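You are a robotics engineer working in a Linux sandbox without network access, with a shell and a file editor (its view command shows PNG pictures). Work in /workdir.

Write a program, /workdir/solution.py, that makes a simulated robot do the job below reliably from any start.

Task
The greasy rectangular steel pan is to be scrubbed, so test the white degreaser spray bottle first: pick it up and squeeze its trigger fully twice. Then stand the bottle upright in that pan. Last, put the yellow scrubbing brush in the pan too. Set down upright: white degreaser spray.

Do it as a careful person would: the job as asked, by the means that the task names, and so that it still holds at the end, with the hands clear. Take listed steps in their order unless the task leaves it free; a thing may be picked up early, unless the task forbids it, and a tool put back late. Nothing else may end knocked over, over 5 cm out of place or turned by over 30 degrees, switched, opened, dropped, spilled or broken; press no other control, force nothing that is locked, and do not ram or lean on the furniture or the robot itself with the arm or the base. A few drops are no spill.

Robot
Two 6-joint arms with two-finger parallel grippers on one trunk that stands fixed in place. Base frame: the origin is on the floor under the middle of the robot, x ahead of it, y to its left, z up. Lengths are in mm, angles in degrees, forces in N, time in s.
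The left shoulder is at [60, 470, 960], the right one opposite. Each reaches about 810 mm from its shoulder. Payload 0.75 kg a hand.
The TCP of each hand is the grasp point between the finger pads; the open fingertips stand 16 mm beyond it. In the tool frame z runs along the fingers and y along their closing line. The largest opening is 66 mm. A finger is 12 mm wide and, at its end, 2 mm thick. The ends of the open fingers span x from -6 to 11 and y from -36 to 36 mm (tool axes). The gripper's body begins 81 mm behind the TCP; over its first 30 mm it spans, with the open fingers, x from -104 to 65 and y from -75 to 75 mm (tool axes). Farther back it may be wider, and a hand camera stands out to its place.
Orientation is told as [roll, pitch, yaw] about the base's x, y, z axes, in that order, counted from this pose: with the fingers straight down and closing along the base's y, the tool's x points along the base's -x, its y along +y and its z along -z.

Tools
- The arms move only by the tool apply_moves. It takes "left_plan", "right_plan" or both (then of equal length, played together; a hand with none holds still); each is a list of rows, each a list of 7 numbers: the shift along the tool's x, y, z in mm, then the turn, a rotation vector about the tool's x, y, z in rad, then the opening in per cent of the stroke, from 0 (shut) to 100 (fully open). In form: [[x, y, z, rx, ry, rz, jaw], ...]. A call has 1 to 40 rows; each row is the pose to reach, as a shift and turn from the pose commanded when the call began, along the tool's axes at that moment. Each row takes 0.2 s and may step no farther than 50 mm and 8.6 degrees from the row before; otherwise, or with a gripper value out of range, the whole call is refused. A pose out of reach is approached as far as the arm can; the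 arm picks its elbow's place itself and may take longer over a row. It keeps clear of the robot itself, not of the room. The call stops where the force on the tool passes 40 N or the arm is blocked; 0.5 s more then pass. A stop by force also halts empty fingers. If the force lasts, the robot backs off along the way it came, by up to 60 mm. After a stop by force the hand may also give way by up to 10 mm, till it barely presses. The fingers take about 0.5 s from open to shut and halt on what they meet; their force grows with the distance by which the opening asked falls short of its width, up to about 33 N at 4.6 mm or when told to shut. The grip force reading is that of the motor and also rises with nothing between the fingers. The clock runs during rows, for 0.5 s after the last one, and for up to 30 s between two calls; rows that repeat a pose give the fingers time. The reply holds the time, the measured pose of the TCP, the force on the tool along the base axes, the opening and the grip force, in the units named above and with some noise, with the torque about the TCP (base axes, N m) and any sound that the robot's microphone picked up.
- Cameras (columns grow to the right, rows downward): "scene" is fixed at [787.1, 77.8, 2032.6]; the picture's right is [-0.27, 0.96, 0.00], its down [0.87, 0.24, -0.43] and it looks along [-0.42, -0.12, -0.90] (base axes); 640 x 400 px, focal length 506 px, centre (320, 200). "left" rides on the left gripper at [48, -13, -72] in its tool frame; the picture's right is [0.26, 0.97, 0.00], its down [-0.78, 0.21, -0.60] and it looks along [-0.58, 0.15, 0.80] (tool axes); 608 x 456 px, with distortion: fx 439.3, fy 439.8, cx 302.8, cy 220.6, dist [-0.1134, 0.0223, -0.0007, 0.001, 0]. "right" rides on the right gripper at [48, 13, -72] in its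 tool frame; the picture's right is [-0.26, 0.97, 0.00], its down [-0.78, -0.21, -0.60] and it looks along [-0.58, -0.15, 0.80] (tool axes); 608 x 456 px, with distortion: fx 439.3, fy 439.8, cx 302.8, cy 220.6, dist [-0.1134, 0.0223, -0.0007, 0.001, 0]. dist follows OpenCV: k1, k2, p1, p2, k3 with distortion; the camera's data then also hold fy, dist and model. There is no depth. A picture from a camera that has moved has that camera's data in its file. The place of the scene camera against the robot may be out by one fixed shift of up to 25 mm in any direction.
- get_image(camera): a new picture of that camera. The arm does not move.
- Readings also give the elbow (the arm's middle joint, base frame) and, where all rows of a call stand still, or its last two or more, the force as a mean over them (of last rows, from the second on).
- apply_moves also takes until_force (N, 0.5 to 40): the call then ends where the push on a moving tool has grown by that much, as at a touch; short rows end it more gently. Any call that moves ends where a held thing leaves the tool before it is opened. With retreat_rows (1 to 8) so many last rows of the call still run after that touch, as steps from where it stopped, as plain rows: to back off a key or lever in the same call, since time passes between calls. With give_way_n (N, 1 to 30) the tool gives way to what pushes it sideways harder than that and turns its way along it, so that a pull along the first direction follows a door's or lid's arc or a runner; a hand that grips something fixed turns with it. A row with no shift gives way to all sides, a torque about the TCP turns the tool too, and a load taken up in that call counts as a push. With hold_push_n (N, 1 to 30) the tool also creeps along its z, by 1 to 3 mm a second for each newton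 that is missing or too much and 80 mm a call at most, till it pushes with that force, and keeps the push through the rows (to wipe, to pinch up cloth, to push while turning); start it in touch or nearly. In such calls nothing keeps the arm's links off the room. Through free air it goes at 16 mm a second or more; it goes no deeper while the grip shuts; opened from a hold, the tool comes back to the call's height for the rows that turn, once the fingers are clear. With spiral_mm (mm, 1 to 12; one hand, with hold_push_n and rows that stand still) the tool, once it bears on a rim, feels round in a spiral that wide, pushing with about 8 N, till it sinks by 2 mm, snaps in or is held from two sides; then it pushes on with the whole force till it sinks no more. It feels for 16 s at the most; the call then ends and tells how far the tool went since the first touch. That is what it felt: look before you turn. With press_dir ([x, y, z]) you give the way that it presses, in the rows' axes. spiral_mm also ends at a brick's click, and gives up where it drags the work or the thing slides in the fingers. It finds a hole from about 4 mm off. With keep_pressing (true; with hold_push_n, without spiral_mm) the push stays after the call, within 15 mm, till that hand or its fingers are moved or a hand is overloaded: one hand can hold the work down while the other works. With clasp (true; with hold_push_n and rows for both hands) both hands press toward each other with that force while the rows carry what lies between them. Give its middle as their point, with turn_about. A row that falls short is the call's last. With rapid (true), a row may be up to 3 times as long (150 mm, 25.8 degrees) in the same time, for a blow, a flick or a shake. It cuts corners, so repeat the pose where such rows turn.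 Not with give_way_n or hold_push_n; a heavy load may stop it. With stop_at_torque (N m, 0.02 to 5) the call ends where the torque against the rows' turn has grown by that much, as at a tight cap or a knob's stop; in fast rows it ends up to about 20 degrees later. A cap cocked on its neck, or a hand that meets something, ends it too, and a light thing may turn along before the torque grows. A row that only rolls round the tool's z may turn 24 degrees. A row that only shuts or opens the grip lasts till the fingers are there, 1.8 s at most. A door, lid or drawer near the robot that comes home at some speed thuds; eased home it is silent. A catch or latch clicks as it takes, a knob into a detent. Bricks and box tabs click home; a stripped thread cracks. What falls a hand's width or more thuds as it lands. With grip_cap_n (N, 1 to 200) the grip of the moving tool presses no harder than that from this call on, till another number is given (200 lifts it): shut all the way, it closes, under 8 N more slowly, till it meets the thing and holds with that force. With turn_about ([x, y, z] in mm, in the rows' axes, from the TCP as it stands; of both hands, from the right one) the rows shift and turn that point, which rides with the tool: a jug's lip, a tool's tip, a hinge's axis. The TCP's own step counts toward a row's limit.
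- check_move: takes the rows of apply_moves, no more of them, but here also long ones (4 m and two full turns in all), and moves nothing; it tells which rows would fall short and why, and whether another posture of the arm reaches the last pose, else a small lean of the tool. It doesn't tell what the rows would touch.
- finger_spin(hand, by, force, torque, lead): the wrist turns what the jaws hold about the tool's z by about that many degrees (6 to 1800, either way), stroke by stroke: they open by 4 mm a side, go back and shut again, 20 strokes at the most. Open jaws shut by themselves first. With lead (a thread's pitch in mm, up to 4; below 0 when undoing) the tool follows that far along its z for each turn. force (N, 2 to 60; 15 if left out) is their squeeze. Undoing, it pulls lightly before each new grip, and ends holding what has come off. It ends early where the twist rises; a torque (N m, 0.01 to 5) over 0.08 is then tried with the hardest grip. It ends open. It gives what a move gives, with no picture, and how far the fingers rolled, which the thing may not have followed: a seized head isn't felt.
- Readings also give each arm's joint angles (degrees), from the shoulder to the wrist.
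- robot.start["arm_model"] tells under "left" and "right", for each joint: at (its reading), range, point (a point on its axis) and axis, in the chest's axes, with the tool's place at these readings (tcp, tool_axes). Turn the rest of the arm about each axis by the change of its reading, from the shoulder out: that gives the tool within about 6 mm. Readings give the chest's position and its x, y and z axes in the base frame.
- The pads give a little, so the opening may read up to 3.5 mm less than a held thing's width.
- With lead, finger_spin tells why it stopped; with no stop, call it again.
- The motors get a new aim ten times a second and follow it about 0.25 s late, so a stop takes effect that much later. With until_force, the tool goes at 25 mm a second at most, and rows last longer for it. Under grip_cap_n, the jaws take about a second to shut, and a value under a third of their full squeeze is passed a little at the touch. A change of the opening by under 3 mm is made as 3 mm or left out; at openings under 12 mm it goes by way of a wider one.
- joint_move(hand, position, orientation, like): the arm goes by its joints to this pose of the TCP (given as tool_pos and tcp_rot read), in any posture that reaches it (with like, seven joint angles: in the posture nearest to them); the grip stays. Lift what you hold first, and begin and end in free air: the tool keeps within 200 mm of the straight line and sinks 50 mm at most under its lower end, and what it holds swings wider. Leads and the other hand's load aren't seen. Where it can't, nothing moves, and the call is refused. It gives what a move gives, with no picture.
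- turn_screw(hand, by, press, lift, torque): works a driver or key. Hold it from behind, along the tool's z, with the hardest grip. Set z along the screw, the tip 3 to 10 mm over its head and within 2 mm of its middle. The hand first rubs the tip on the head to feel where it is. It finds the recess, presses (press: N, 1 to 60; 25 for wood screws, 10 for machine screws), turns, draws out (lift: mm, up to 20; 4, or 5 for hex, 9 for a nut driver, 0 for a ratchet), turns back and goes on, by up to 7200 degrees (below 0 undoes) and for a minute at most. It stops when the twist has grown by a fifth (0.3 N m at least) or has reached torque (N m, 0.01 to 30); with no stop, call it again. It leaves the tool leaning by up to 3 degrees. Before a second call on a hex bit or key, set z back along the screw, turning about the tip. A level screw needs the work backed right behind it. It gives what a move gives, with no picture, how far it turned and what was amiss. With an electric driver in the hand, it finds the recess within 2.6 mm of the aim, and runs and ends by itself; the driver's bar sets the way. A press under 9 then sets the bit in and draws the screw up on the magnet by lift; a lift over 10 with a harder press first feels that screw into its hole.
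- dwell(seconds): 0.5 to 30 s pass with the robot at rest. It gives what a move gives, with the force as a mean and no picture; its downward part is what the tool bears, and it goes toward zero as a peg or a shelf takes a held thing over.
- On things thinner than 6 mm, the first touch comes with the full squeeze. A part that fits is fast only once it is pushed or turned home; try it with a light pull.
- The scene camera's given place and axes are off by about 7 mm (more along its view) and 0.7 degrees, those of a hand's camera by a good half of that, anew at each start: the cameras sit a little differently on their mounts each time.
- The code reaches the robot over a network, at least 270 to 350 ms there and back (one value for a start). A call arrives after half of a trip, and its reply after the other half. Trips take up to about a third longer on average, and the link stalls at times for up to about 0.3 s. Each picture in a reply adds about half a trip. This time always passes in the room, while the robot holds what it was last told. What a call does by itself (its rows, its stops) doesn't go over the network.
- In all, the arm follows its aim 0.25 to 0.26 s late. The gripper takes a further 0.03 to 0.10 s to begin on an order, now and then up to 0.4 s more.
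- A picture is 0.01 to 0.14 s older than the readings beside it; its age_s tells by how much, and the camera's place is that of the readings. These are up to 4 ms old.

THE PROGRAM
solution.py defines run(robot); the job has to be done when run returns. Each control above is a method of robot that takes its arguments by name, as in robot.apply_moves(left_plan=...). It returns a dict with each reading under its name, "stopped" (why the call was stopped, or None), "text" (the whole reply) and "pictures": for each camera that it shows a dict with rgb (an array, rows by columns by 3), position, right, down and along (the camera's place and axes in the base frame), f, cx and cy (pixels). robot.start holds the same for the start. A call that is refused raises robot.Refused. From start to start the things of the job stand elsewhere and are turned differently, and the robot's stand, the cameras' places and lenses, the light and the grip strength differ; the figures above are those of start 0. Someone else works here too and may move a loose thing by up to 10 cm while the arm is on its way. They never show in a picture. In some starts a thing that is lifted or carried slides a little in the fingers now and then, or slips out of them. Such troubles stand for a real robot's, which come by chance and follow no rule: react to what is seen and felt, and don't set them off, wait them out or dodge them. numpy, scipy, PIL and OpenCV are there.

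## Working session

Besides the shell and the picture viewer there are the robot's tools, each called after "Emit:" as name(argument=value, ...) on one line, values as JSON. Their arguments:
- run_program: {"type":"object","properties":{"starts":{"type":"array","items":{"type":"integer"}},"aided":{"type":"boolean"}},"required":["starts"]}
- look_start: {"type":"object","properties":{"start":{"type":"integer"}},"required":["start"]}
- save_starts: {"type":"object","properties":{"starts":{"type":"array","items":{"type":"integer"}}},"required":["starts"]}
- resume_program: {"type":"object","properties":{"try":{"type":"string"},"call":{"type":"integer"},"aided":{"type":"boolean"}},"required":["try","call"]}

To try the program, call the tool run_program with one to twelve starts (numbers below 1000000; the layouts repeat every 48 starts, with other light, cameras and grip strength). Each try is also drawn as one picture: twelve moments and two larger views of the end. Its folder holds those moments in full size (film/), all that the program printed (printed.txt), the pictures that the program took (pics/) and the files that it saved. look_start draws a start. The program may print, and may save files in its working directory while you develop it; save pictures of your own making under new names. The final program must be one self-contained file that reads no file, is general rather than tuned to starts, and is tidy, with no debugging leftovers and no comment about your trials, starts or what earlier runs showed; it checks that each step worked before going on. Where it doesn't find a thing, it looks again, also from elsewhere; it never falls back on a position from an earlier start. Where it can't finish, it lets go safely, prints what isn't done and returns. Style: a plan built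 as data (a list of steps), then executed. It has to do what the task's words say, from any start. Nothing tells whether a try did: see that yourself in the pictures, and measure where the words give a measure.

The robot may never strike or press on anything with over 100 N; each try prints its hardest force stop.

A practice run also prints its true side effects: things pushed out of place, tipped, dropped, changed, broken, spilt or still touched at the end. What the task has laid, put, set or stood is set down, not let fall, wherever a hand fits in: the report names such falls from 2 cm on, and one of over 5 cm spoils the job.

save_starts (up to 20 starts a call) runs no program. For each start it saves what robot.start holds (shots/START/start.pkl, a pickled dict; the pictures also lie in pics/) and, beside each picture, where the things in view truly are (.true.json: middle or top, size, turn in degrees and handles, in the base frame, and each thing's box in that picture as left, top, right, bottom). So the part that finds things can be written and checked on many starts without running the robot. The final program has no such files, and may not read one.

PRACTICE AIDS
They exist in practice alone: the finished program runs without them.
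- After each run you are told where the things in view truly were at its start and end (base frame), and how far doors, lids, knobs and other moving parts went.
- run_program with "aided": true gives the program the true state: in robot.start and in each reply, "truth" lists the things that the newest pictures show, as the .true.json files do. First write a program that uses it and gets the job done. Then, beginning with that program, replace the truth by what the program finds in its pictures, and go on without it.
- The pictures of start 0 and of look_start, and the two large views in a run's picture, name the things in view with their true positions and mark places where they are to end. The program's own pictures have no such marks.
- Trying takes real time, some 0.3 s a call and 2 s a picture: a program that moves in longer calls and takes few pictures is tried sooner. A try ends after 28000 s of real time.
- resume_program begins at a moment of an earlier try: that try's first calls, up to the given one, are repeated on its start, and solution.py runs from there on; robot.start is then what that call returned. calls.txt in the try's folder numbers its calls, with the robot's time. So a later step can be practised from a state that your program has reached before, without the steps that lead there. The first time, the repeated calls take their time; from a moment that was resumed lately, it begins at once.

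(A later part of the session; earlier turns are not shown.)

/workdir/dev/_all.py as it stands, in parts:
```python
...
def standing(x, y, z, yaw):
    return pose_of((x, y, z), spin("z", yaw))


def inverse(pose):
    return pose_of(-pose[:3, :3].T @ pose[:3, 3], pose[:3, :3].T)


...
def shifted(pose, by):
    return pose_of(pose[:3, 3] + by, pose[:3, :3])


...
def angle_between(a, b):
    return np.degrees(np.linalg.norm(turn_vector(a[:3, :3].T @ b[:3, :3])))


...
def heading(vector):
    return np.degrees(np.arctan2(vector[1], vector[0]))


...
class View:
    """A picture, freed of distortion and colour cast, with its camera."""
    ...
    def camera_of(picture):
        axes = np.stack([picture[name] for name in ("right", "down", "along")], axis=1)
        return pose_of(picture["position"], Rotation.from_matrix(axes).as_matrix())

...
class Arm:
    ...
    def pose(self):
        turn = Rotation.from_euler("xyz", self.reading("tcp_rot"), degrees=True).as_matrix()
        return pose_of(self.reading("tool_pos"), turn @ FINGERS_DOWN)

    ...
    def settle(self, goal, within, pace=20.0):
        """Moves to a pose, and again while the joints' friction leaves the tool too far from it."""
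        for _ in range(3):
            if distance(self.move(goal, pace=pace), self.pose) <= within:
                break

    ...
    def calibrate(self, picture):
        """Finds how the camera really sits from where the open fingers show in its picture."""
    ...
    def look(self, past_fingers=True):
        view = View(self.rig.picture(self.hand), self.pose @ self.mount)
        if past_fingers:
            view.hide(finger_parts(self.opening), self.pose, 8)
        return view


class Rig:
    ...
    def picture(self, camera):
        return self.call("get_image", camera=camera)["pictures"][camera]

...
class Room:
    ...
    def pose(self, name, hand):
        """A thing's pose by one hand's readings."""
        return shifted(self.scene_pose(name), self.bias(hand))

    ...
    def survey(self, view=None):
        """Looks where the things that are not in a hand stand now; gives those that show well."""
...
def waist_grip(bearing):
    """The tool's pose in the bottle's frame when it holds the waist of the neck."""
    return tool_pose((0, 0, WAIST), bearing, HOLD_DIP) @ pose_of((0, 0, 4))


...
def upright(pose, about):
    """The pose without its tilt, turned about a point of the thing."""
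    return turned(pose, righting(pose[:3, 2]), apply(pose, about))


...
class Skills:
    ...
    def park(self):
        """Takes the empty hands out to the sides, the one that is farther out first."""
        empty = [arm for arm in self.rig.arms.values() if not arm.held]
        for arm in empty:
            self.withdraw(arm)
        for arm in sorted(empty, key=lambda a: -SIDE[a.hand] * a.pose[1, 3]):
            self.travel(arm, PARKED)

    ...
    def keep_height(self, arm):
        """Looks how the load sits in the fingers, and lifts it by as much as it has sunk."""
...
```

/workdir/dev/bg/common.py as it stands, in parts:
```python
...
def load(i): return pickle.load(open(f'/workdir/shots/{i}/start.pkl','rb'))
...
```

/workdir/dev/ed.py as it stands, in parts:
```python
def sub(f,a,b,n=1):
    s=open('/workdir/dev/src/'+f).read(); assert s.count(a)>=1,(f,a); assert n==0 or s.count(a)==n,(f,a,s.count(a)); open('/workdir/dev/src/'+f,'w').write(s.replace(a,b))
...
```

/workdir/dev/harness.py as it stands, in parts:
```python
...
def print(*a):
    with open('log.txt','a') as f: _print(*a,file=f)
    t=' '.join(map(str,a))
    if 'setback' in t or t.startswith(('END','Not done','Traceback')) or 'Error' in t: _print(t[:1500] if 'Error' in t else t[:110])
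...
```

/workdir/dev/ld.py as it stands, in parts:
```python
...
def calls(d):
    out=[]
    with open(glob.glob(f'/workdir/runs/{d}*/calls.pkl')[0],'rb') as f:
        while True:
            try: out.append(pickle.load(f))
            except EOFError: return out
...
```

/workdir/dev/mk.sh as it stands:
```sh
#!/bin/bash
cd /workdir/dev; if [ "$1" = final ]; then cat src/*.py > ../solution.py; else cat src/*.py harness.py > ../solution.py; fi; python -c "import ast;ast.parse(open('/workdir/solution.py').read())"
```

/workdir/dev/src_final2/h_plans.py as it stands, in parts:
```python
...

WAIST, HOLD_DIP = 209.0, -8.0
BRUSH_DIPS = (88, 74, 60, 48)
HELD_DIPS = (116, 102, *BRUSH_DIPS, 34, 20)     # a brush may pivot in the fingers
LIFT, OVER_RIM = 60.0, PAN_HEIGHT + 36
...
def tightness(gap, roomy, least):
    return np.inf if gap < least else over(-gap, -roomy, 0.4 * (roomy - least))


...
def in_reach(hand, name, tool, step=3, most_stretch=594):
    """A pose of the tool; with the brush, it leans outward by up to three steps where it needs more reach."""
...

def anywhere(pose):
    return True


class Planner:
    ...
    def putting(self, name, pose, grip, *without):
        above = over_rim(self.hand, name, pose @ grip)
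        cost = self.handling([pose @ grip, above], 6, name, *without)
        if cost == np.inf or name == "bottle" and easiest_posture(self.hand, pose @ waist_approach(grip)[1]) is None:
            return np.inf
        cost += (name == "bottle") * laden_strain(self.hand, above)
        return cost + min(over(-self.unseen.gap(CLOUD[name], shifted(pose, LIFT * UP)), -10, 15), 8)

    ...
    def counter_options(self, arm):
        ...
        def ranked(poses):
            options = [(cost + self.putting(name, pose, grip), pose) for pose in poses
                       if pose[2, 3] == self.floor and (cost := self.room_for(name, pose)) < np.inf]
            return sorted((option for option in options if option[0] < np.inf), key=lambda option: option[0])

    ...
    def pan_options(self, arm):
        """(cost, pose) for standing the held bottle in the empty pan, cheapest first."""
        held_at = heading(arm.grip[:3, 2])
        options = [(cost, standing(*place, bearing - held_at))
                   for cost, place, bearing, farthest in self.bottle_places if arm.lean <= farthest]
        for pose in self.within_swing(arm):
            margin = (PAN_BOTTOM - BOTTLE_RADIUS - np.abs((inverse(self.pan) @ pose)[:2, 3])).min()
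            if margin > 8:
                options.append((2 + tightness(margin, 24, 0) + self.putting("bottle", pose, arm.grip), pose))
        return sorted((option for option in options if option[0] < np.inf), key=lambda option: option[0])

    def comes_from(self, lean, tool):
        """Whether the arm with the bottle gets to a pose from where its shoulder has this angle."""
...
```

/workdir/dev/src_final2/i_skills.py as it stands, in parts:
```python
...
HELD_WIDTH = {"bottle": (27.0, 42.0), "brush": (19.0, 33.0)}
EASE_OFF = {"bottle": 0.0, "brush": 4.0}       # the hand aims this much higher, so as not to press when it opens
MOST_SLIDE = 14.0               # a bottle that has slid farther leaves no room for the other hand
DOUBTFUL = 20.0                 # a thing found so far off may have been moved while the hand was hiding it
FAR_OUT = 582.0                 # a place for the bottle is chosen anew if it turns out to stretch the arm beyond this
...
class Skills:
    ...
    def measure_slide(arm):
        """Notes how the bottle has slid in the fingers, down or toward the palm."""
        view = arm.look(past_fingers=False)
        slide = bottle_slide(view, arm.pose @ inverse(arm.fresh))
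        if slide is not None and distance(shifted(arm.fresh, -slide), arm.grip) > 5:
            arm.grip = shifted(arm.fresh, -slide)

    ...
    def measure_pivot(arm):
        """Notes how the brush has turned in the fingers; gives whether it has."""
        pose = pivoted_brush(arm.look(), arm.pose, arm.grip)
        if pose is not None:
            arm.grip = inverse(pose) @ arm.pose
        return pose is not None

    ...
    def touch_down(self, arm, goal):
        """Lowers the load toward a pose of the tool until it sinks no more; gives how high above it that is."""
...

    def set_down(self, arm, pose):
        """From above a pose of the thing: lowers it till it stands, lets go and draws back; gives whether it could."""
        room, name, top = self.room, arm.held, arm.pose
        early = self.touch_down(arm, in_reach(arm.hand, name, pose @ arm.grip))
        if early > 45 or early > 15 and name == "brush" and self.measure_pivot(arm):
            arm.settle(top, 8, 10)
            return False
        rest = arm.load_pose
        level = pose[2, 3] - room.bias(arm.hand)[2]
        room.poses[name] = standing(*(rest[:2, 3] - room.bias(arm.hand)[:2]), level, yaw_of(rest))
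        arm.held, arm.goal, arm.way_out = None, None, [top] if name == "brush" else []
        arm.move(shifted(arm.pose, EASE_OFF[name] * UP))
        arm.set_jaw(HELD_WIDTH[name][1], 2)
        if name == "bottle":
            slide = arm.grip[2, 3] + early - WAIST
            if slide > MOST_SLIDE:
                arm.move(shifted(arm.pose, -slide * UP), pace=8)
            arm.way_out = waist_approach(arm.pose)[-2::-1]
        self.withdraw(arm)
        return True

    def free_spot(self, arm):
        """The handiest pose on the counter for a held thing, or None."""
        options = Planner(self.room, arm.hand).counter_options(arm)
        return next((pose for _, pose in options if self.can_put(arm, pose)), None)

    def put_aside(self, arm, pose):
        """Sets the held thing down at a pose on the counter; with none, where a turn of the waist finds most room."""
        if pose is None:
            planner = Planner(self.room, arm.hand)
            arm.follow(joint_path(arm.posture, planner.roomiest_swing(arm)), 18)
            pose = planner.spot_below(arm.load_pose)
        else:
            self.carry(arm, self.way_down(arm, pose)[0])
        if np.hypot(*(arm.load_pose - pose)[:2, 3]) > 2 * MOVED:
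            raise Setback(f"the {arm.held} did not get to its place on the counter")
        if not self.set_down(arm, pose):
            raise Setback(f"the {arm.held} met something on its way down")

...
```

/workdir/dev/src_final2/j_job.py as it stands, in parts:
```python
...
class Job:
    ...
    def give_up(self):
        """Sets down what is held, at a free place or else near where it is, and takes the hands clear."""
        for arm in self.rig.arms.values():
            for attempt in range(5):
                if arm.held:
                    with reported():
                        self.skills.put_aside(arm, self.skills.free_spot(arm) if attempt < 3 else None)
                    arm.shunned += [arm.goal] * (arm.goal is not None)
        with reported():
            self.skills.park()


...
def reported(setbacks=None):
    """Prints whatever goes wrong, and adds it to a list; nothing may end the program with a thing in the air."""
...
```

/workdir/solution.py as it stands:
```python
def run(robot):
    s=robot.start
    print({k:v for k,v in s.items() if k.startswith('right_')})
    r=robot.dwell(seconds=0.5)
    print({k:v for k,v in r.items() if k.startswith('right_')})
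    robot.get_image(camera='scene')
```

```bash
cd /workdir/dev; cat harness.py | head -70; cat /tmp/c.py; ls ../runs/*/calls.pkl | wc -l; cat sim.py | head -150
```

```text
# ======== dev harness ========
import pickle as _pk, time as _time, traceback as _tb, functools as _ft
np.set_printoptions(suppress=True,precision=1,linewidth=220)
_N={'pan':'steam pan','bottle':'white degreaser spray','brush':'scrubbing brush'}
class _D: truth={}; n=0; calls=0; job=None; trig=None; fresh=set()
def tilt_of(pose): return np.degrees(np.arccos(np.clip(pose[2, 2], -1, 1)))
_print=print
def print(*a):
    with open('log.txt','a') as f: _print(*a,file=f)
    t=' '.join(map(str,a))
    if 'setback' in t or t.startswith(('END','Not done','Traceback')) or 'Error' in t: _print(t[:1500] if 'Error' in t else t[:110])
def _tp(t):
    if 'degreaser' in t['name']:
        return standing(*t['centre'][:2],t['foot_top_z'][0],t['yaw']+180)@pose_of((-6.5,0,0))
    return standing(*t['centre'][:2],t['foot_top_z'][0],t['yaw'])
def _ts(name):
    t=_D.truth.get(_N[name])
    if not t: return '?'
    P=_tp(t); s=f"true {P[:3,3]} yaw {yaw_of(P):.0f} tilt {t.get('tilt')}"
    if name!='pan' and _N['pan'] in _D.truth:
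        L=inverse(_tp(_D.truth[_N['pan']]))@P
        if (abs(L[:2,3])<PAN_OUTSIDE).all(): s+=f" inpan {L[:3,3]}"
    return s
def _take(rep):
    tr=rep.get('truth')
    if tr:
        for t in (tr['things'] if isinstance(tr,dict) else tr): _D.truth[t['name']]=t
def _log(*a): print(f"   [{_D.calls} t{_D.job.rig.readings.get('time_s',0):.0f}]",*a)
_call=Rig.call
def _c(self,name,**k):
    real=self.robot
    class P:
        Refused=real.Refused
        def __getattr__(s,n):
            def f(**kk):
                
                try: rep=getattr(real,n)(**kk)
                except real.Refused as e: _log("REFUSED",n,str(e)[:300],np.round(kk.get('like',0))); raise
                _D.calls+=1; _take(rep)
                with open('calls.pkl','ab') as fh: _pk.dump((_D.calls,n,kk,{a:b for a,b in rep.items() if a not in('pictures','truth','arm_model')},{h:(a.held,a.lead,a.sense) for h,a in self.arms.items()}),fh)
                extra=[l for l in rep["text"].split("\n") if l.strip() and not l.startswith(("left_","right_","chest","time","left joints","right joints","truth","pictures","taken","stops so far"))]
                if extra: _log("TEXT",n,[e[:160] for e in extra])
                return rep
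            return f
    self.robot=P()
    try: return _call(self,name,**k)
    finally: self.robot=real
Rig.call=_c
_pic=Rig.picture
def _p(self,cam):
    p=_pic(self,cam); _D.n+=1; room=_D.job.room
    q=dict(p); q['rgb']=cv2.imencode('.png',np.asarray(p['rgb'],np.uint8))[1]
    _D.rec={"pic":q,"cam":cam,"call":_D.calls,"read":{k:v for k,v in self.readings.items() if k not in("pictures","arm_model")},"truth":dict(_D.truth),
      "mount":{h:a.mount for h,a in self.arms.items()},"held":{h:(a.held,a.grip) for h,a in self.arms.items()},"poses":dict(room.poses),"biases":dict(room.biases),"camera_error":room.camera_error,"fits":[]}
    _D.recname=f"rec{_D.n:02d}_{cam}.pkl"; _save(); return p
def _save(): _pk.dump(_D.rec,open(_D.recname,'wb'))
Rig.picture=_p
_fn=find_near; _D.found=[]
def find_near(view,look,expected,*a,**k):
    s=_fn(view,look,expected,*a,**k); _D.found.append(s); return s
_sg=Room.sight
def _s(room,arm,name,expected,*a):
    _D.found=[]; p=_sg(room,arm,name,expected,*a); look=LOOK[name]
    _D.rec['fits'].append((name,expected,p,a)); _save()
    s=next((s for s in _D.found if s and s.pose is p),surest(_D.found))
    if s is None: _log(f"#{_D.n} {name} none")
    else:
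        L=inverse(s.pose)@arm.pose
        _log(f"#{_D.n} {_D.rec['cam'][0]} {name} sc {s.score:.2f} seen {s.seen:.2f} col {s.colour:.2f} d",apply(s.pose,look.middle)-apply(expected,look.middle),f"dyaw {wrap(yaw_of(s.pose)-yaw_of(expected)):.0f} tilt {tilt_of(s.pose):.1f} tcp",L[:3,3])
import pickle,sys
sys.path.insert(0,'/workdir/dev')
from ld import *
np.set_printoptions(suppress=True,precision=1,linewidth=200)
f=open(f'/workdir/runs/{sys.argv[1]}/calls.pkl','rb'); a,b=int(sys.argv[2]),int(sys.argv[3]); h=sys.argv[4]
while True:
    try: n,name,k,rep,st=pickle.load(f)
    except EOFError: break
    if a<=n<=b and name!='get_image':
        q=np.delete(rep[f'{h}_joint angles'],2)
        P=forward(h,q)[0]
        print(n,name,len(k.get(f'{h}_plan',[])),rep[f'{h}_tool_pos'],q,'span',round(stretch(h,P)),'F',rep[f'{h}_wrist_force'],'lead',st[h][1],rep['stopped'] and rep['stopped'][:60])
148
"""offline logic test: sim.py "range(48)" [jitter]"""
import ld,_all as A,sys,time,io,contextlib,traceback
from ld import *
np.set_printoptions(suppress=True,precision=0,linewidth=200)
A.SAG[:]=0; A.STICK[:]=0; A.STICK_BY_WEIGHT[:]=0
class Fake:
    class Refused(Exception): pass
    def __init__(s,seed,jit):
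        s.rng=rng=np.random.default_rng(seed); st=load(seed%48); T=truth(seed%48)
        s.T={n:true_pose(T[k]) for n,k in(('pan','steam pan'),('bottle','white degreaser spray'),('brush','scrubbing brush'))}
        s.err=np.append(rng.normal(0,14,2),0)*(jit>0)
        back=apply(s.T['pan'],rounded_rectangle(PAN_OUTSIDE,30,0))[:,0].max()
        s.pot=([((0,0,0),(0,0,100),122)],pose_of((max(back,540)+180,s.T['pan'][1,3]-70,COUNTER)))
        s.q={h:np.delete(st[h+'_joint angles'],2).astype(float) for h in SIDE}; s.cmd={h:forward(h,s.q[h])[0] for h in SIDE}
        s.open={h:66. for h in SIDE}; s.held={h:None for h in SIDE}; s.notes=[]; s.far=0; s.sing=0; s.gap=(99,''); s.t=0; s.pulls=0; s.jit=jit
        s.mover=rng.choice(['bottle','brush','pan',None,None,None]) if jit else None; s.slide=jit and rng.random()<0.2
        s.pivot=int(rng.choice([-22,-22,-22,22,0])) if jit else 0
        s.start={**s.read(),'pictures':{'scene':0,'left':0,'right':0}}
    def read(s):
        out={'text':'','stopped':None,'pictures':{'scene':0,'left':0,'right':0}}
        for h in SIDE:
            P=forward(h,s.q[h])[0]
            with warnings.catch_warnings(action='ignore'): out[h+'_tcp_rot']=Rotation.from_matrix(P[:3,:3]@FINGERS_DOWN).as_euler('xyz',degrees=True)
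            out[h+'_tool_pos']=P[:3,3]; out[h+'_joint angles']=np.insert(s.q[h],2,0); out[h+'_opening']=s.open[h]
        return out
    def level(s,P): return COUNTER+4*(np.abs(apply(inverse(s.T['pan']),P[:3,3])[:2])<PAN_BOTTOM).all()
    def go(s,h,q):
        s.q[h]=q; P=forward(h,q)[0]; s.far=max(s.far,round(stretch(h,P))*bool(s.held[h] and s.held[h][0]=='bottle')); s.farb=max(getattr(s,'farb',0),round(stretch(h,P))*bool(s.held[h] and s.held[h][0]=='brush')); s.sing+=bool(s.held[h] and abs(q[4])<4); cloud=cloud_of(GRIPPER_SOLID+finger_solid(s.open[h])); name=None
        if s.held[h]:
            name,g=s.held[h]; s.T[name]=P@inverse(g); cloud=np.concatenate([cloud,apply(inverse(g),CLOUD[name])])
        for n in ('pan','bottle','brush','pot','arm'):
            if n==name: continue
            if n in('bottle','brush','arm') and np.linalg.norm(s.T['bottle' if n=='arm' else n][:3,3]+(0,0,50 if n=='brush' else 230)-P[:3,3])<(75 if n=='brush' else 70) and not name: continue
            sol=[s.pot] if n=='pot' else arm_solids(OTHER[h],s.q[OTHER[h]],s.open[OTHER[h]]) if n=='arm' else [(SOLID[n],s.T[n])]
            s.gap=min(s.gap,(round(Obstacles(sol).arm_gap(h,q,cloud)),n+':'+h[0]+':'+str(name)))
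    def apply_moves(s,**k):
        (key,rows),=k.items(); h=key[:-5]; base=s.cmd[h]
        for r in rows:
            s.t+=.2; s.cmd[h]=P=base@pose_of(r[:3],turn_matrix(r[3:6]))
            if s.held[h]:
                name,g=s.held[h]; L=P@inverse(g); P=shifted(P,max(0,s.level(L)-L[2,3])*UP)
            q=min(postures(h,P,0),key=lambda p:np.abs(p-s.q[h]).sum(),default=None)
            if q is None: s.notes.append('UNREACH')
            else:
                if np.abs(q-s.q[h]).max()>90: s.notes.append('JUMP')
                s.go(h,q)
            o=r[6]*.66; tcp=forward(h,s.q[h])[0]
            if o>5:
                if s.held[h]:
                    name=s.held[h][0]; L=s.T[name]
                    if L[2,3]-s.level(L)>3: s.notes.append('DROP')
                    s.T[name]=standing(*L[:2,3],s.level(L),yaw_of(L)); s.held[h]=None
                s.open[h]=o
            elif not s.held[h] and s.open[h]>5 and s.open[h]!=50:
                s.open[h]=0
                if s.held[OTHER[h]]: s.open[h]=50; s.pulls+=1
                else:
                    for n,z,w in(('bottle',WAIST,32),('brush',70,23)):
                        if np.linalg.norm(apply(s.T[n],(0,0,z))-tcp[:3,3])<15: s.held[h]=(n,inverse(s.T[n])@tcp); s.open[h]=w; s.notes.append(h[0]+n[:2])
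        return s.read()
    def joint_move(s,hand,position,orientation,like):
        P=pose_of(position,Rotation.from_euler('xyz',orientation,degrees=True).as_matrix()@FINGERS_DOWN); like=np.delete(like,2)
        for q in joint_path(s.q[hand],like)[1:]: s.go(hand,q)
        s.cmd[hand]=P; s.t+=2
        m=s.mover
        if m and s.t>12 and not any(s.held.values()) and s.level(s.T['bottle'])==COUNTER and (m!='brush' or s.rng.random()<.3):
            for _ in range(50):
                a=s.rng.uniform(0,6.3); N=shifted(s.T[m]@standing(0,0,0,s.rng.uniform(-20,20)),s.rng.uniform(40,100)*np.array([np.cos(a),np.sin(a),0]))
                cl=CLOUD.get(m,cloud_of(PAN_SOLID)); O=Obstacles([(SOLID[n],s.T[n]) for n in SOLID if n!=m]+[s.pot]+[x for h in SIDE for x in arm_solids(h,s.q[h],66)])
                if O.gap(cl,N)>35 and apply(N,cl)[:,0].min()>240 and N[0,3]<700: s.T[m]=N; s.mover=None; s.notes.append('moved '+m); break
        return s.read()
    def get_image(s,camera): return s.read()
def survey(room,view=None):
    survey0(room); return [n for n in SOLID if n!="brush"]
def survey0(room):
    f=room.rig.robot
    for n in SOLID:
        if not room.rig.holding(n): room.poses[n]=shifted(f.T[n],f.err)
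def over(room,arm):
    survey(room); room.biases[arm.hand]=-room.rig.robot.err
def sight(room,arm,name,expected,slack,all_round):
    f=room.rig.robot; P=f.T[name]
    if distance(P,expected)>slack+25: return None
    return turned(shifted(P,f.rng.normal(0,.7,3)),turn_matrix(f.rng.normal(0,.015,3)),apply(P,LOOK[name].middle))
def slide(arm):
    f=arm.rig.robot
    if f.slide and f.T['bottle'][2,3]>900 and f.rng.random()<.3:
        f.slide=False; f.notes.append('slide'); arm.grip=shifted(arm.grip,40*UP); f.held[arm.hand]=('bottle',shifted(f.held[arm.hand][1],40*UP)); return 40.
    return 0.
def pivot(arm):
    f=arm.rig.robot
    if f.pivot and f.T['brush'][2,3]>900 and f.rng.random()<.5:
        a=f.pivot; f.pivot=0; f.notes.append(f'pivot{a}'); D=pose_of(axes=spin('y',-a))
        arm.grip=shifted(arm.grip,4*UP)@D; f.held[arm.hand]=('brush',shifted(f.held[arm.hand][1],4*UP)@D); return True
    return False
def cal(arm,p): arm.mount=np.eye(4)
Room.survey=survey; Room.overview=lambda *a:None; Room.check_over_pan=over; Room.sight=sight; Arm.calibrate=cal; Arm.look=lambda a,**k:None; Skills.measure_slide=staticmethod(slide); Skills.measure_pivot=staticmethod(pivot); A.trigger_pull=lambda v,p,s:(22,0.0)
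if __name__=='__main__':
  for seed in eval(sys.argv[1]):
    f=Fake(seed,len(sys.argv)>2); out=io.StringIO(); t0=time.time()
    with contextlib.redirect_stdout(out):
        try: run(f)
        except Exception: print('setback',traceback.format_exc()[-900:])
    for c in (Planner,Choices):
        for m in vars(c).values():
            if hasattr(m,'cache_clear'): m.cache_clear()
    L=out.getvalue().split('\n'); ok=f.pulls==2 and f.level(f.T['bottle'])>COUNTER and f.level(f.T['brush'])>COUNTER and not any(f.held.values())
    sb=[l.split('setback')[1][2:] for l in L if 'setback' in l]
    if 'Traceback' in out.getvalue(): print(out.getvalue()[-900:])
    print(seed,'OK ' if ok else 'FAIL',f'{time.time()-t0:.0f}s',f.gap,f.far,f.farb,'sing',f.sing,*[n for k,n in enumerate(f.notes) if not k or f.notes[k-1]!=n or n[0] in 'lr'],'|',*dict((x,0) for x in [f'{s}*{sb.count(s)};' for s in sb]),flush=True)
```

```bash
cd /workdir/dev; python - <<'E'
import pickle,glob,numpy as np
res=[]
for p in sorted(glob.glob('/workdir/runs/*/calls.pkl')):
    f=open(p,'rb'); ws=[]
    while True:
        try: n,name,k,rep,st=pickle.load(f)
        except Exception: break
        for h in st:
            if st[h][0]=='bottle' and f'{h}_opening' in rep: ws.append(rep[f'{h}_opening'])
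    if ws: res.append((min(ws),max(ws),p.split('/')[-2]))
res.sort()
print(len(res)); print(res[:10]); print(sorted(res,key=lambda r:-r[1])[:6])
E
grep -h -i "slid\|slide" ../runs/*/log.txt | head -40; grep -n "slide" harness.py
```

```text
147
[(26.7, 33.3, '046_start7018'), (28.1, 31.9, '043_start6027'), (28.3, 31.7, '028_start6'), (28.5, 32.0, '053_start8092'), (28.7, 32.1, '042_start4069'), (28.9, 30.6, '036_start2028'), (28.9, 31.8, '053_start8071'), (29.2, 31.9, '044_start6043'), (29.2, 32.0, '048_start8018'), (29.3, 32.3, '043_start6045')]
[(30.0, 33.6, '054_start8125'), (26.7, 33.3, '046_start7018'), (31.2, 33.0, '045_start7014'), (32.6, 33.0, '032_start291'), (32.0, 32.4, '051_start8033'), (32.1, 32.4, '046_start7020')]
   [28 t62] SLIDE -19.0 open 29.7 true [439.5 -16.  990. ] yaw 67 tilt 4 inpan [-30.5  13.  135. ]
   [73 t157] SLIDE -26.981874685494613 grip [ -5.   -6.6 188.8] open 31.9 true [372.1  90.8 987. ] yaw 53 tilt 1 inpan [-97.9 -52.2 132. ]
   [143 t336] SLIDE 35.99363551283133 grip [  7.7   6.5 224.8] open 31.9 true [369.5  79.5 948. ] yaw -33 tilt 4 inpan [-100.5  -63.5   93. ]
   [85 t185] SLIDE 15.015662642387277 grip [ 11.2   6.4 229.4] open 30.7 true [450.8  72.1 985. ] yaw 17 tilt 1 inpan [-66.8  20.2 130. ]
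   [20 t39] SLIDE 24.94848693498679 grip [ -1.8  -5.5 240.6] open 30.9 true [ 647.1 -144.   875. ] yaw 142 tilt 1
   [21 t41] SLIDE 44.67578369865788 grip [  3.3   1.3 256.9] open 30.9 true [ 551.9 -216.3  855. ] yaw 21 tilt 2
   [27 t48] SLIDE 31.031226766108915 grip [ -2.3  -5.  242. ] open 30.3 true [ 547.1 -202.3  871. ] yaw 159 tilt 1
   [68 t135] SLIDE 15.005336522169046 grip [  0.2   5.8 223.8] open 30.3 true [333.1 -92.8 882. ] yaw -160 tilt 1
   [104 t211] SLIDE 22.437475709136834 grip [  3.3   3.7 232.3] open 28.7 true [307.1 -54.3 865. ] yaw -118 tilt 0
   [60 t125] SLIDE bottle grip [  2.9   1.4 213. ] turn 0 open 32.2 true [ 327.  -147.1  921. ] yaw 52 tilt 4
   [83 t201] SLIDE bottle grip [  5.7   2.4 207.4] turn 0 open 30.8 true [495.6 101.4 999. ] yaw 34 tilt 1 inpan [-50.   49.3 144. ]
   [73 t140] SLIDE bottle grip [  0.8 -17.  209.1] turn 0 open 28.5 true [348.3  77.3 974. ] yaw 165 tilt 4 inpan [-73.8  14.4 119. ]
   [122 t272] SLIDE brush grip [-9.1 -1.  74.3] turn 34 open 23.8 true [ 433. -169.  932.] yaw -74 tilt 40
   [80 t183] SLIDE bottle grip [ 10.4  -3.3 210.1] turn 0 open 30.4 true [383.2 146.6 986. ] yaw 101 tilt 4 inpan [-37.5 -55.9 131. ]
   [133 t278] SLIDE brush grip [-7.4 -1.1 77.6] turn 14 open 23.9 true [ 368. -380.  966.] yaw -120 tilt 14
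   [163 t355] SLIDE bottle grip [  7.1  -6.  212.1] turn 0 open 30.0 true [567.8 113.  970. ] yaw -50 tilt 3 inpan [ 97.8 -30.  115. ]
   [58 t117] SLIDE bottle grip [ 10.8  -3.5 209. ] turn 0 open 30.7 true [ 327.2 -158.3  912. ] yaw 54 tilt 1
   [121 t247] SLIDE bottle grip [  0.8   4.5 212.7] turn 0 open 31.9 true [326.7  38.2 985. ] yaw 36 tilt 4 inpan [-143.3 -104.8  130. ]
   [29 t47] SLIDE bottle grip [  3.3   2.6 227.9] turn 0 open 30.7 true [ 660.7 -159.3  883. ] yaw -15 tilt 0
   [27 t46] SLIDE bottle grip [  2.7  -3.7 265.3] turn 0 open 32.0 true [ 641.  -371.1  863. ] yaw 52 tilt 3
   [35 t72] SLIDE bottle grip [ 13.   -4.8 212.2] turn 0 open 29.7 true [333.  -46.5 907. ] yaw 23 tilt 3
   [119 t236] SLIDE brush grip [-2.   0.7 77.6] turn 23 open 23.9 true [ 427. -242.  956.] yaw 83 tilt 21
   [31 t77] SLIDE bottle grip [ 10.6  -3.  209.1] turn 0 open 30.6 true [430.7  93.9 986. ] yaw 69 tilt 2 inpan [ -9.8   9.4 131. ]
   [83 t177] SLIDE bottle grip [ 10.   -3.3 208.4] turn 0 open 30.6 true [332.4 -50.6 928. ] yaw 45 tilt 1
   [26 t46] SLIDE bottle grip [  0.8   4.4 219.2] turn 0 open 27.8 true [ 623.9 -168.   862. ] yaw -38 tilt 1
   [62 t130] SLIDE bottle grip [  1.9  11.6 209.8] turn 0 open 26.7 true [331.8 -85.9 871. ] yaw 37 tilt 5
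   [102 t229] SLIDE bottle grip [  0.8   4.4 218.1] turn 0 open 27.3 true [ 585.6 -111.9  863. ] yaw -10 tilt 1
   [62 t121] SLIDE bottle grip [  0.2  -3.9 243.4] turn 0 open 31.5 true [ 605.9 -295.2  879. ] yaw 127 tilt 2
   [67 t131] SLIDE bottle grip [  2.5  -4.1 258.5] turn 0 open 30.8 true [402.2  -5.8 855. ] yaw 26 tilt 1
   [158 t361] SLIDE bottle grip [  9.7  -6.2 211.7] turn 0 open 30.0 true [450.7 273.8 990. ] yaw -36 tilt 0 inpan [ 59.9 -39.2 135. ]
   [201 t437] SLIDE brush grip [-5.2 -0.1 77.3] turn 30 open 24.0 true [ 333. -193.  946.] yaw 175 tilt 29
   [147 t307] SLIDE brush grip [-3.   0.6 76.7] turn 14 open 23.9 true [ 357. -104.  896.] yaw -29 tilt 14
   [87 t198] SLIDE bottle grip [  2.2   4.5 213.5] turn 0 open 31.9 true [445.9 103.1 991. ] yaw -39 tilt 3 inpan [ 74.3 -44.7 136. ]
   [174 t365] SLIDE brush grip [-3.7 -0.2 75.3] turn 16 open 24.1 true [ 346. -100.  965.] yaw -35 tilt 14
   [88 t170] SLIDE bottle grip [  2.9  -6.  212.4] turn 0 open 31.6 true [336.9   2.2 903. ] yaw -20 tilt 1
   [120 t244] SLIDE bottle grip [  6.6 -12.1 213.3] turn 0 open 30.4 true [336.   11.1 895. ] yaw -52 tilt 3
   [33 t69] SLIDE bottle grip [ -4.4 -13.7 214.4] turn 0 open 30.2 true [379.4  99.9 987. ] yaw -172 tilt 3 inpan [-81.5 -12.7 132. ]
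   [137 t291] SLIDE brush grip [-5.3  0.2 76.4] turn 15 open 23.9 true [ 446. -229.  964.] yaw 105 tilt 14
   [181 t374] SLIDE brush grip [-1.9 -0.7 76.4] turn 14 open 23.9 true [ 356. -105.  973.] yaw -32 tilt 24
   [30 t49] SLIDE bottle grip [  0.4  -6.6 215. ] turn 0 open 32.0 true [ 603.8 -128.3  909. ] yaw 126 tilt 1
106:            _log('SLIDE',arm.held,'grip',arm.grip[:3,3],'turn',round(angle_between(G,arm.grip)),'open',arm.opening,_peek(arm.held)); _print('slide',arm.held,round((arm.grip-G)[2,3]),round(angle_between(G,arm.grip)))
110:_ms('measure_slide'); _ms('measure_pivot')
```

```bash
cd /workdir/dev; sed -n 110,210p src/e_space.py; sed -n 70,130p harness.py; cat ed.py; grep -n "def standing" -A6 src/a_geom.py; grep -n "def heading" -A4 src/a_geom.py
```

```text
    result, least_elbow = path[:1], min(LEAST_ELBOW, path[0][2] - 1)
    for posture in path[1:]:
        steps = [leaning(hand, posture, lean, least_elbow) for lean in np.arange(result[-1][1], posture[1], -2)]
        if posture[2] < least_elbow or any(step is None for step in steps):
            return None
        if steps and overload(hand, steps[0]) > 0:
            result.append(steps[0])
        else:
            result += (steps if len(steps) > 1 else []) + [posture]
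    return result if all(joins(*pair) for pair in itertools.pairwise(result)) else None


def level_path(hand, start, goal):
    """Like joint_path, but for an arm with the bottle, which stays upright; None where it can't."""
    first, last = forward(hand, start)[0], forward(hand, goal)[0]
    count = int(max(np.abs(goal - start)[:3].max(), angle_between(first, last)) / 1.5) + 1
    path = [start]
    for share in np.arange(1, count + 1) / count:
        posture = posture_with(hand, (start + share * (goal - start))[:3], blend(first, last, share)[:3, :3], path[-1])
        if posture is None or not joins(posture, path[-1]):
            return None
        path.append(posture)
    return eased(hand, path)


def stops_near(hand, posture, most_lean):
    """Postures that have the tool above, or above and behind, where a posture has it."""
    tool = forward(hand, posture)[0]
    stops = [nearest_posture(hand, shifted(backed(tool, back), up * UP), posture)
             for up, back in ((50, 0), (100, 0), (60, 80), (200, 60), (200, 160))]
    stops = [leaning(hand, stop, most_lean) if stop is not None and stop[1] > most_lean else stop for stop in stops]
    return [stop for stop in stops if stop is not None]


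def swung(hand, start, goal):
    """The posture, if any, that has the goal's waist and tool axes with the start's shoulder and elbow."""
    posture = posture_with(hand, (goal[0], *start[1:3]), forward(hand, goal)[0][:3, :3], goal)
    return [] if posture is None else [posture]


def detours_near(posture):
    """Postures that have the arm drawn in, raised or swung aside from a posture."""
    shapes = PARKED[1:], (-8, 50, 0, 110, posture[5]), (posture[1] - 12, posture[2] + 12, *posture[3:])
    return [np.array([posture[0] + aside, *shape]) for aside in (0, -18, 18) for shape in shapes]


def free_route(hand, start, goal, fields, cloud, held):
    """The legs of a way between two postures that keeps well clear of all obstacles, or None.

    `fields` lists obstacles with how sure they are. Near its ends the way may be as close to them as these are,
    but it never drags a held thing through a sure one; the bottle stays upright."""
    level, roomy = held == "bottle", 32 if held else 50
    ends = [(forward(hand, posture)[0], [field.arm_gap(hand, posture, cloud) for field, _ in fields])
            for posture in (start, goal)]

    def narrowness(leg):
        worst = 0.0
        for posture in leg[len(leg) // 2:] + leg[:len(leg) // 2]:
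            tool = forward(hand, posture)[0]
            for k, (field, sureness) in enumerate(fields):
                wanted = min(roomy, *(gaps[k] - 4 + 0.15 * distance(tool, end) for end, gaps in ends))
                gap = field.arm_gap(hand, posture, cloud)
                worst = max(worst, sureness * (wanted - gap))
                if worst > 0.7 * roomy or held and sureness == 1 and gap < min(wanted - 6, 0):
                    return np.inf
        return 12 * max(worst - 2, 0)

    def awkwardness(leg):
        """Following a line, a nearly straight wrist has to whirl about."""
        return 2 * sum(abs(b[3] - a[3]) + 2 for a, b in itertools.pairwise(leg) if abs(b[4]) < 6) if level else 0

    def length(a, b):
        return np.linalg.norm((a - b) * (1, 1, 1, 0.4, 0.4, 0.4))

    most_lean = max(farthest_lean(hand, goal) - 0.5, start[1]) if level else np.inf
    stops = [goal] + stops_near(hand, start, most_lean) + stops_near(hand, goal, most_lean)
    stops += swung(hand, start, goal) if level else detours_near(start) + detours_near(goal)
    # A* over the stops; a leg is worked out only when its turn comes, and then queued again with its extra costs.
    order, reached = itertools.count(), set()
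    queue = [(0.0, next(order), 0.0, -1, [[start]], True)]
    while queue:
        bound, _, cost, stop, legs, checked = heapq.heappop(queue)
        if stop in reached:
            continue
        if not checked:
            leg = level_path(hand, legs[-1][-1], stops[stop]) if level else joint_path(legs[-1][-1], stops[stop])
            extra = np.inf if leg is None else narrowness(leg) + awkwardness(leg)
            if extra < np.inf:
                heapq.heappush(queue, (bound + extra, next(order), cost + extra, stop, legs + [leg], True))
        elif stop == 0:
            return legs[1:]
        else:
            reached.add(stop)
            for k, posture in enumerate(stops):
                further = cost + 15 + length(legs[-1][-1], posture)
                heapq.heappush(queue, (further + length(posture, goal), next(order), further, k, legs, False))
    return None

        _log(f"#{_D.n} {_D.rec['cam'][0]} {name} sc {s.score:.2f} seen {s.seen:.2f} col {s.colour:.2f} d",apply(s.pose,look.middle)-apply(expected,look.middle),f"dyaw {wrap(yaw_of(s.pose)-yaw_of(expected)):.0f} tilt {tilt_of(s.pose):.1f} tcp",L[:3,3])
    return p
Room.sight=_s
_tpull=trigger_pull
def trigger_pull(view,pose,side):
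    _D.found=[]; a=_tpull(view,pose,side); _print('PULL',a[0],round(a[1]),[x.opening for x in _D.job.rig.arms.values()],_D.truth.get('degreaser trigger',{}).get('now')); _log('PULL',a[0],round(a[1]),round(max([s.score for s in _D.found if s]+[0]),2),'widths',[x.opening for x in _D.job.rig.arms.values()],'trigger',_D.truth.get('degreaser trigger',{}).get('now'),_peek('bottle')); return a
def _wrap(cls,name,after,before=None):
    f=getattr(cls,name)
    def g(self,*a,**k):
        if before: before(self,*a,**k)
        r=f(self,*a,**k); after(self,r,*a,**k); return r
    setattr(cls,name,g)
def _surv(room,r,*a,**k):
    out=[]
    for n in SOLID:
        t=_D.truth.get(_N[n])
        if n in room.poses: out.append(f"{n} {room.poses[n][:3,3].round()} {yaw_of(room.poses[n]):.0f}"+(f" err {(room.poses[n]-_tp(t))[:2,3]}" if t else ""))
        elif not room.rig.holding(n): out.append(n+" MISSING")
    _log(f"#{_D.n} survey",*out)
_wrap(Room,'survey',_surv)
_wrap(Room,'check_over_pan',lambda room,h,arm:_log("over pan",h and f"sc {h.score:.2f} seen {h.seen:.2f}","bias",room.bias(arm.hand),"believed",(inverse(room.poses['pan'])@room.scene_pose(arm.held))[:3,3],_ts(arm.held)))
def _peek(name):
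    if AIDED_PEEK and _D.truth: _D.job.rig.picture('scene'); return _ts(name)
    return ''
_wrap(Skills,'pick',lambda sk,r,arm,name,grip:_log("picked",arm.hand,name,"open",arm.opening,"grip",arm.grip[:3,3],"bias",sk.room.bias(arm.hand),_peek(name)),lambda sk,arm,name,grip:_log("pick",arm.hand,name,f"bearing {heading(grip[:3,2]):.0f} dip {-np.degrees(np.arcsin(grip[2,2])):.0f}"))
_wrap(Skills,'touch_down',lambda sk,r,arm,goal:_log(f"touch {r:.1f} xy",(arm.pose-goal)[:2,3],"open",arm.opening,_peek(arm.held)))
_wrap(Skills,'carry',lambda sk,r,arm,goal:_log("carried to",arm.load_pose[:3,3],f"yaw {yaw_of(arm.load_pose):.0f} err {distance(arm.pose,goal):.1f} open",arm.opening,"q",arm.posture.round()))
def _jaw(arm,r,opening,rows=2):
    if opening==0 and _D.job.rig.other(arm).held=='bottle':
        _log("SHUT",arm.opening,_peek('bottle'),"trigger",_D.truth.get('degreaser trigger',{}).get('now'))
_wrap(Arm,'set_jaw',_jaw)
def _ms(name):
    f=getattr(Skills,name)
    def g(arm):
        G=arm.grip; r=f(arm)
        if arm.grip is not G:
            _log('SLIDE',arm.held,'grip',arm.grip[:3,3],'turn',round(angle_between(G,arm.grip)),'open',arm.opening,_peek(arm.held)); _print('slide',arm.held,round((arm.grip-G)[2,3]),round(angle_between(G,arm.grip)))
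        elif arm.held=='brush': _log('brushlook',_D.n)
        return r
    setattr(Skills,name,staticmethod(g))
_ms('measure_slide'); _ms('measure_pivot')
_wrap(Arm,'calibrate',lambda arm,r,p:r<0.7 and print("   calibrate",arm.hand,round(r,2)))
_wrap(Skills,'legs_to',lambda sk,r,arm,*a:len(r)>1 and _log("route",arm.hand,len(r),"legs"))
_rep=reported
@contextmanager
def reported(setbacks=None):
    with _rep(setbacks):
        try: yield
        except Setback: raise
        except Exception: print(_tb.format_exc()[-1200:]); raise
_ji=Job.__init__
def _i(self,robot): _D.job=self; _take(robot.start); _ji(self,robot)
Job.__init__=_i
_run=run
def run(robot):
    try: _run(robot)
    except Exception: print(_tb.format_exc()[-1500:])
    print("END calls",_D.calls,"pics",_D.n,"t",_D.job.rig.readings.get('time_s'),"cpu",round(_time.process_time()))
AIDED_PEEK=True
def sub(f,a,b,n=1):
    s=open('/workdir/dev/src/'+f).read(); assert s.count(a)>=1,(f,a); assert n==0 or s.count(a)==n,(f,a,s.count(a)); open('/workdir/dev/src/'+f,'w').write(s.replace(a,b))
def cut(f,a,b,new):
    s=open('/workdir/dev/src/'+f).read(); i=s.index(a); j=s.index(b,i) if b else len(s); open('/workdir/dev/src/'+f,'w').write(s[:i]+new+s[j:])
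50:def standing(x, y, z, yaw):
51-    return pose_of((x, y, z), spin("z", yaw))
52-
53-
54-def inverse(pose):
55-    return pose_of(-pose[:3, :3].T @ pose[:3, 3], pose[:3, :3].T)
56-
101:def heading(vector):
102-    return np.degrees(np.arctan2(vector[1], vector[0]))
103-
104-
105-def yaw_of(pose):
```

```bash
cd /workdir/dev; python - <<'E'
from ed import *
sub('h_plans.py','''WAIST, HOLD_DIP = 209.0, -8.0
''','''WAIST, HOLD_DIP = 209.0, -8.0
LOOSE, HEAD = 241.0, 296.0      # heights on the bottle: above the first only friction holds it, at the second its head
''')
sub('h_plans.py','''def anywhere(pose):''','''def risk_of_way(arm, pose):
    """The cost of the way to a pose of a bottle that has slid so far that one more slide may lose it."""
    way = np.hypot(*(pose - arm.load_pose)[:2, 3]) + 2 * angle_between(pose, arm.load_pose)
    return way / 20 if arm.held == "bottle" and arm.grip[2, 3] > LOOSE else 0.0


def anywhere(pose):''')
sub('h_plans.py','''            options = [(cost + self.putting(name, pose, grip), pose) for pose in poses
''','''            options = [(cost + self.putting(name, pose, grip) + risk_of_way(arm, pose), pose) for pose in poses
''')
sub('h_plans.py','''                options.append((2 + tightness(margin, 24, 0) + self.putting("bottle", pose, arm.grip), pose))
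        return sorted((option for option in options if option[0] < np.inf), key=lambda option: option[0])
''','''                options.append((2 + tightness(margin, 24, 0) + self.putting("bottle", pose, arm.grip), pose))
        return sorted(((cost + risk_of_way(arm, pose), pose) for cost, pose in options if cost < np.inf),
                      key=lambda option: option[0])
''')
sub('i_skills.py','''EASE_OFF =''','''HEAD_WIDTH = 23.5               # fingers that are shut farther than this on the bottle have only its head
EASE_OFF =''')
sub('i_skills.py','''        """Notes how the bottle has slid in the fingers, down or toward the palm."""
        view = arm.look(past_fingers=False)
''','''        """Notes how the bottle has slid in the fingers, down or toward the palm; its head lines up with them."""
        if arm.opening < HEAD_WIDTH:
            bearing = heading(arm.fresh[:3, 2])
            arm.grip = standing(0, 0, HEAD - WAIST, 180 * round(bearing / 180) - bearing) @ arm.fresh
            return
        view = arm.look(past_fingers=False)
''')
sub('i_skills.py','''    def set_down(self, arm, pose):
        """From above a pose of the thing: lowers it till it stands, lets go and draws back; gives whether it could."""
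        room, name, top = self.room, arm.held, arm.pose
        early = self.touch_down(arm, in_reach(arm.hand, name, pose @ arm.grip))
        if early > 45 or early > 15 and name == "brush" and self.measure_pivot(arm):
            arm.settle(top, 8, 10)
            return False
        rest = arm.load_pose
''','''    def set_down(self, arm, pose, most_early=MOST_EARLY):
        """From above a pose of the thing: lowers it till it stands, lets go and draws back; gives whether it could."""
        room, name, top, grip = self.room, arm.held, arm.pose, arm.grip
        early = self.touch_down(arm, in_reach(arm.hand, name, pose @ grip))
        if early > 15 and name == "bottle":
            self.measure_slide(arm)
            early -= (arm.grip - grip)[2, 3]
        if early > most_early or early > 15 and name == "brush" and self.measure_pivot(arm):
            arm.settle(top, 8, 10)
            return False
        rest, by_neck = arm.load_pose, arm.opening > HEAD_WIDTH
''')
sub('i_skills.py','''            if slide > MOST_SLIDE:
''','''            if slide > MOST_SLIDE and by_neck:      # a finger may stand behind the trigger
''')
sub('i_skills.py','''DOUBTFUL = ''','''MOST_EARLY = 45.0               # a load that stops higher than this above its place has met something
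DOUBTFUL = ''')
sub('i_skills.py','''    def put_aside(self, arm, pose):''','''    def put_aside(self, arm, pose, most_early=MOST_EARLY):''')
sub('i_skills.py','''        if not self.set_down(arm, pose):
''','''        if not self.set_down(arm, pose, most_early):
''')
sub('j_job.py','''        """Sets down what is held, at a free place or else near where it is, and takes the hands clear."""
        for arm in self.rig.arms.values():
            for attempt in range(5):
                if arm.held:
                    with reported():
                        self.skills.put_aside(arm, self.skills.free_spot(arm) if attempt < 3 else None)
''','''        """Sets down what is held, at a free place or else wherever it comes to rest, and takes the hands clear."""
        for arm in self.rig.arms.values():
            for at_free_spot, most_early in [(True, MOST_EARLY)] * 3 + [(False, MOST_EARLY), (False, np.inf)]:
                if arm.held:
                    with reported():
                        self.skills.put_aside(arm, self.skills.free_spot(arm) if at_free_spot else None, most_early)
''')
E
python lint.py | grep -v shadows; sed -n '/def set_down/,/def free_spot/p' src/i_skills.py
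```

```text
unused in anywhere {'pose'}
once []
long [] lines 2354
    def set_down(self, arm, pose, most_early=MOST_EARLY):
        """From above a pose of the thing: lowers it till it stands, lets go and draws back; gives whether it could."""
        room, name, top, grip = self.room, arm.held, arm.pose, arm.grip
        early = self.touch_down(arm, in_reach(arm.hand, name, pose @ grip))
        if early > 15 and name == "bottle":
            self.measure_slide(arm)
            early -= (arm.grip - grip)[2, 3]
        if early > most_early or early > 15 and name == "brush" and self.measure_pivot(arm):
            arm.settle(top, 8, 10)
            return False
        rest, by_neck = arm.load_pose, arm.opening > HEAD_WIDTH
        level = pose[2, 3] - room.bias(arm.hand)[2]
        room.poses[name] = standing(*(rest[:2, 3] - room.bias(arm.hand)[:2]), level, yaw_of(rest))
        arm.held, arm.goal, arm.way_out = None, None, [top] if name == "brush" else []
        arm.move(shifted(arm.pose, EASE_OFF[name] * UP))
        arm.set_jaw(HELD_WIDTH[name][1], 2)
        if name == "bottle":
            slide = arm.grip[2, 3] + early - WAIST
            if slide > MOST_SLIDE and by_neck:      # a finger may stand behind the trigger
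                arm.move(shifted(arm.pose, -slide * UP), pace=8)
            arm.way_out = waist_approach(arm.pose)[-2::-1]
        self.withdraw(arm)
        return True

    def free_spot(self, arm):
```

```bash
cd /workdir/dev; ./mk.sh; cat >> ../solution.py <<'E'

_init=Job.__init__
def _i2(job,robot):
    _init(job,robot); rig=job.rig
    for h,a in rig.arms.items():
        p=rig.picture(h); a.mount=inverse(a.pose)@View.camera_of(p)
        if h=='left': a.calibrate(p)
    arm=rig.arms['right']; arm.jaw=0.0; arm.held='bottle'
    P=upright(arm.pose@inverse(waist_grip(10)),(0,0,WAIST))
    arm.fresh=inverse(P)@arm.pose; arm.grip=shifted(arm.fresh,45*UP)
    job.room.biases['right']=np.array([-9.,3,10])
    job.room.survey(); job.squeezes=0; job.begun=True; job.bottle_taken=True
    with reported(): job.skills.keep_height(arm)
    arm.mount_fix=True
Job.__init__=_i2
_sd=Skills.set_down
def _sd2(sk,arm,*a):
    r=_sd(sk,arm,*a)
    if r and getattr(arm,'mount_fix',False):
        arm.mount_fix=False; sk.park(); arm.calibrate(sk.rig.picture(arm.hand))
    return r
Skills.set_down=_sd2
E
```

```text
(no output)
```

Emit:
resume_program(try="066_start9149", call=63, aided=true)

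```text
start 9149: the program ran to its end; ended at 576 s after 220 calls; force stops 0; side effects: none; picture: runs/068_start9149/film.png
truly, at the start (base frame, mm): white degreaser spray middle [602.0, -294.0, 1010.0], turned 168.0 degrees; degreaser trigger middle [635.0, -302.0, 1120.0], turned to -0.0 degrees (shut 0.0, open 22.0); gastro pan top [498.0, 54.0, 859.0], turned 93.0 degrees; scrubbing brush middle [423.0, -245.0, 897.0], turned -116.0 degrees; steam pan middle [498.0, 54.0, 905.0], turned 93.0 degrees
truly, at the end (base frame, mm): white degreaser spray middle [460.0, 128.0, 1014.0], turned -139.0 degrees; degreaser trigger middle [485.0, 149.0, 1124.0], turned to -0.0 degrees (shut 0.0, open 22.0); gastro pan top [498.0, 54.0, 859.0], turned 93.0 degrees; scrubbing brush middle [488.0, -20.0, 901.0], turned -161.0 degrees; steam pan middle [498.0, 54.0, 905.0], turned 93.0 degrees
truly, parts that move: degreaser trigger turns from 0 (shut) to 22 (open) degrees: -0 at the start, -0 to 21.5 on the way, -0 at the end; dish soap pump slides from 0 (shut) to 20 (open) mm: -0 at the start, -0 to -0 on the way, -0 at the end; sanitiser pump slides from 0 (shut) to 20 (open) mm: -0 at the start, -0 to -0 on the way, -0 at the end; utensil drawer slides from 0 (shut) to 400 (open) mm: 0 at the start, 0 to 0 on the way, 0 at the end
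slide bottle 42 10
slide bottle 0 0
slide bottle 16 0
PULL 22 -2 [49.8, 31.9] 21.5
PULL 22 -2 [50.2, 31.5] 21.5
  setback: the right hand's camera doesn't see the brush
END calls 220 pics 74 t 575.6 cpu 50
```

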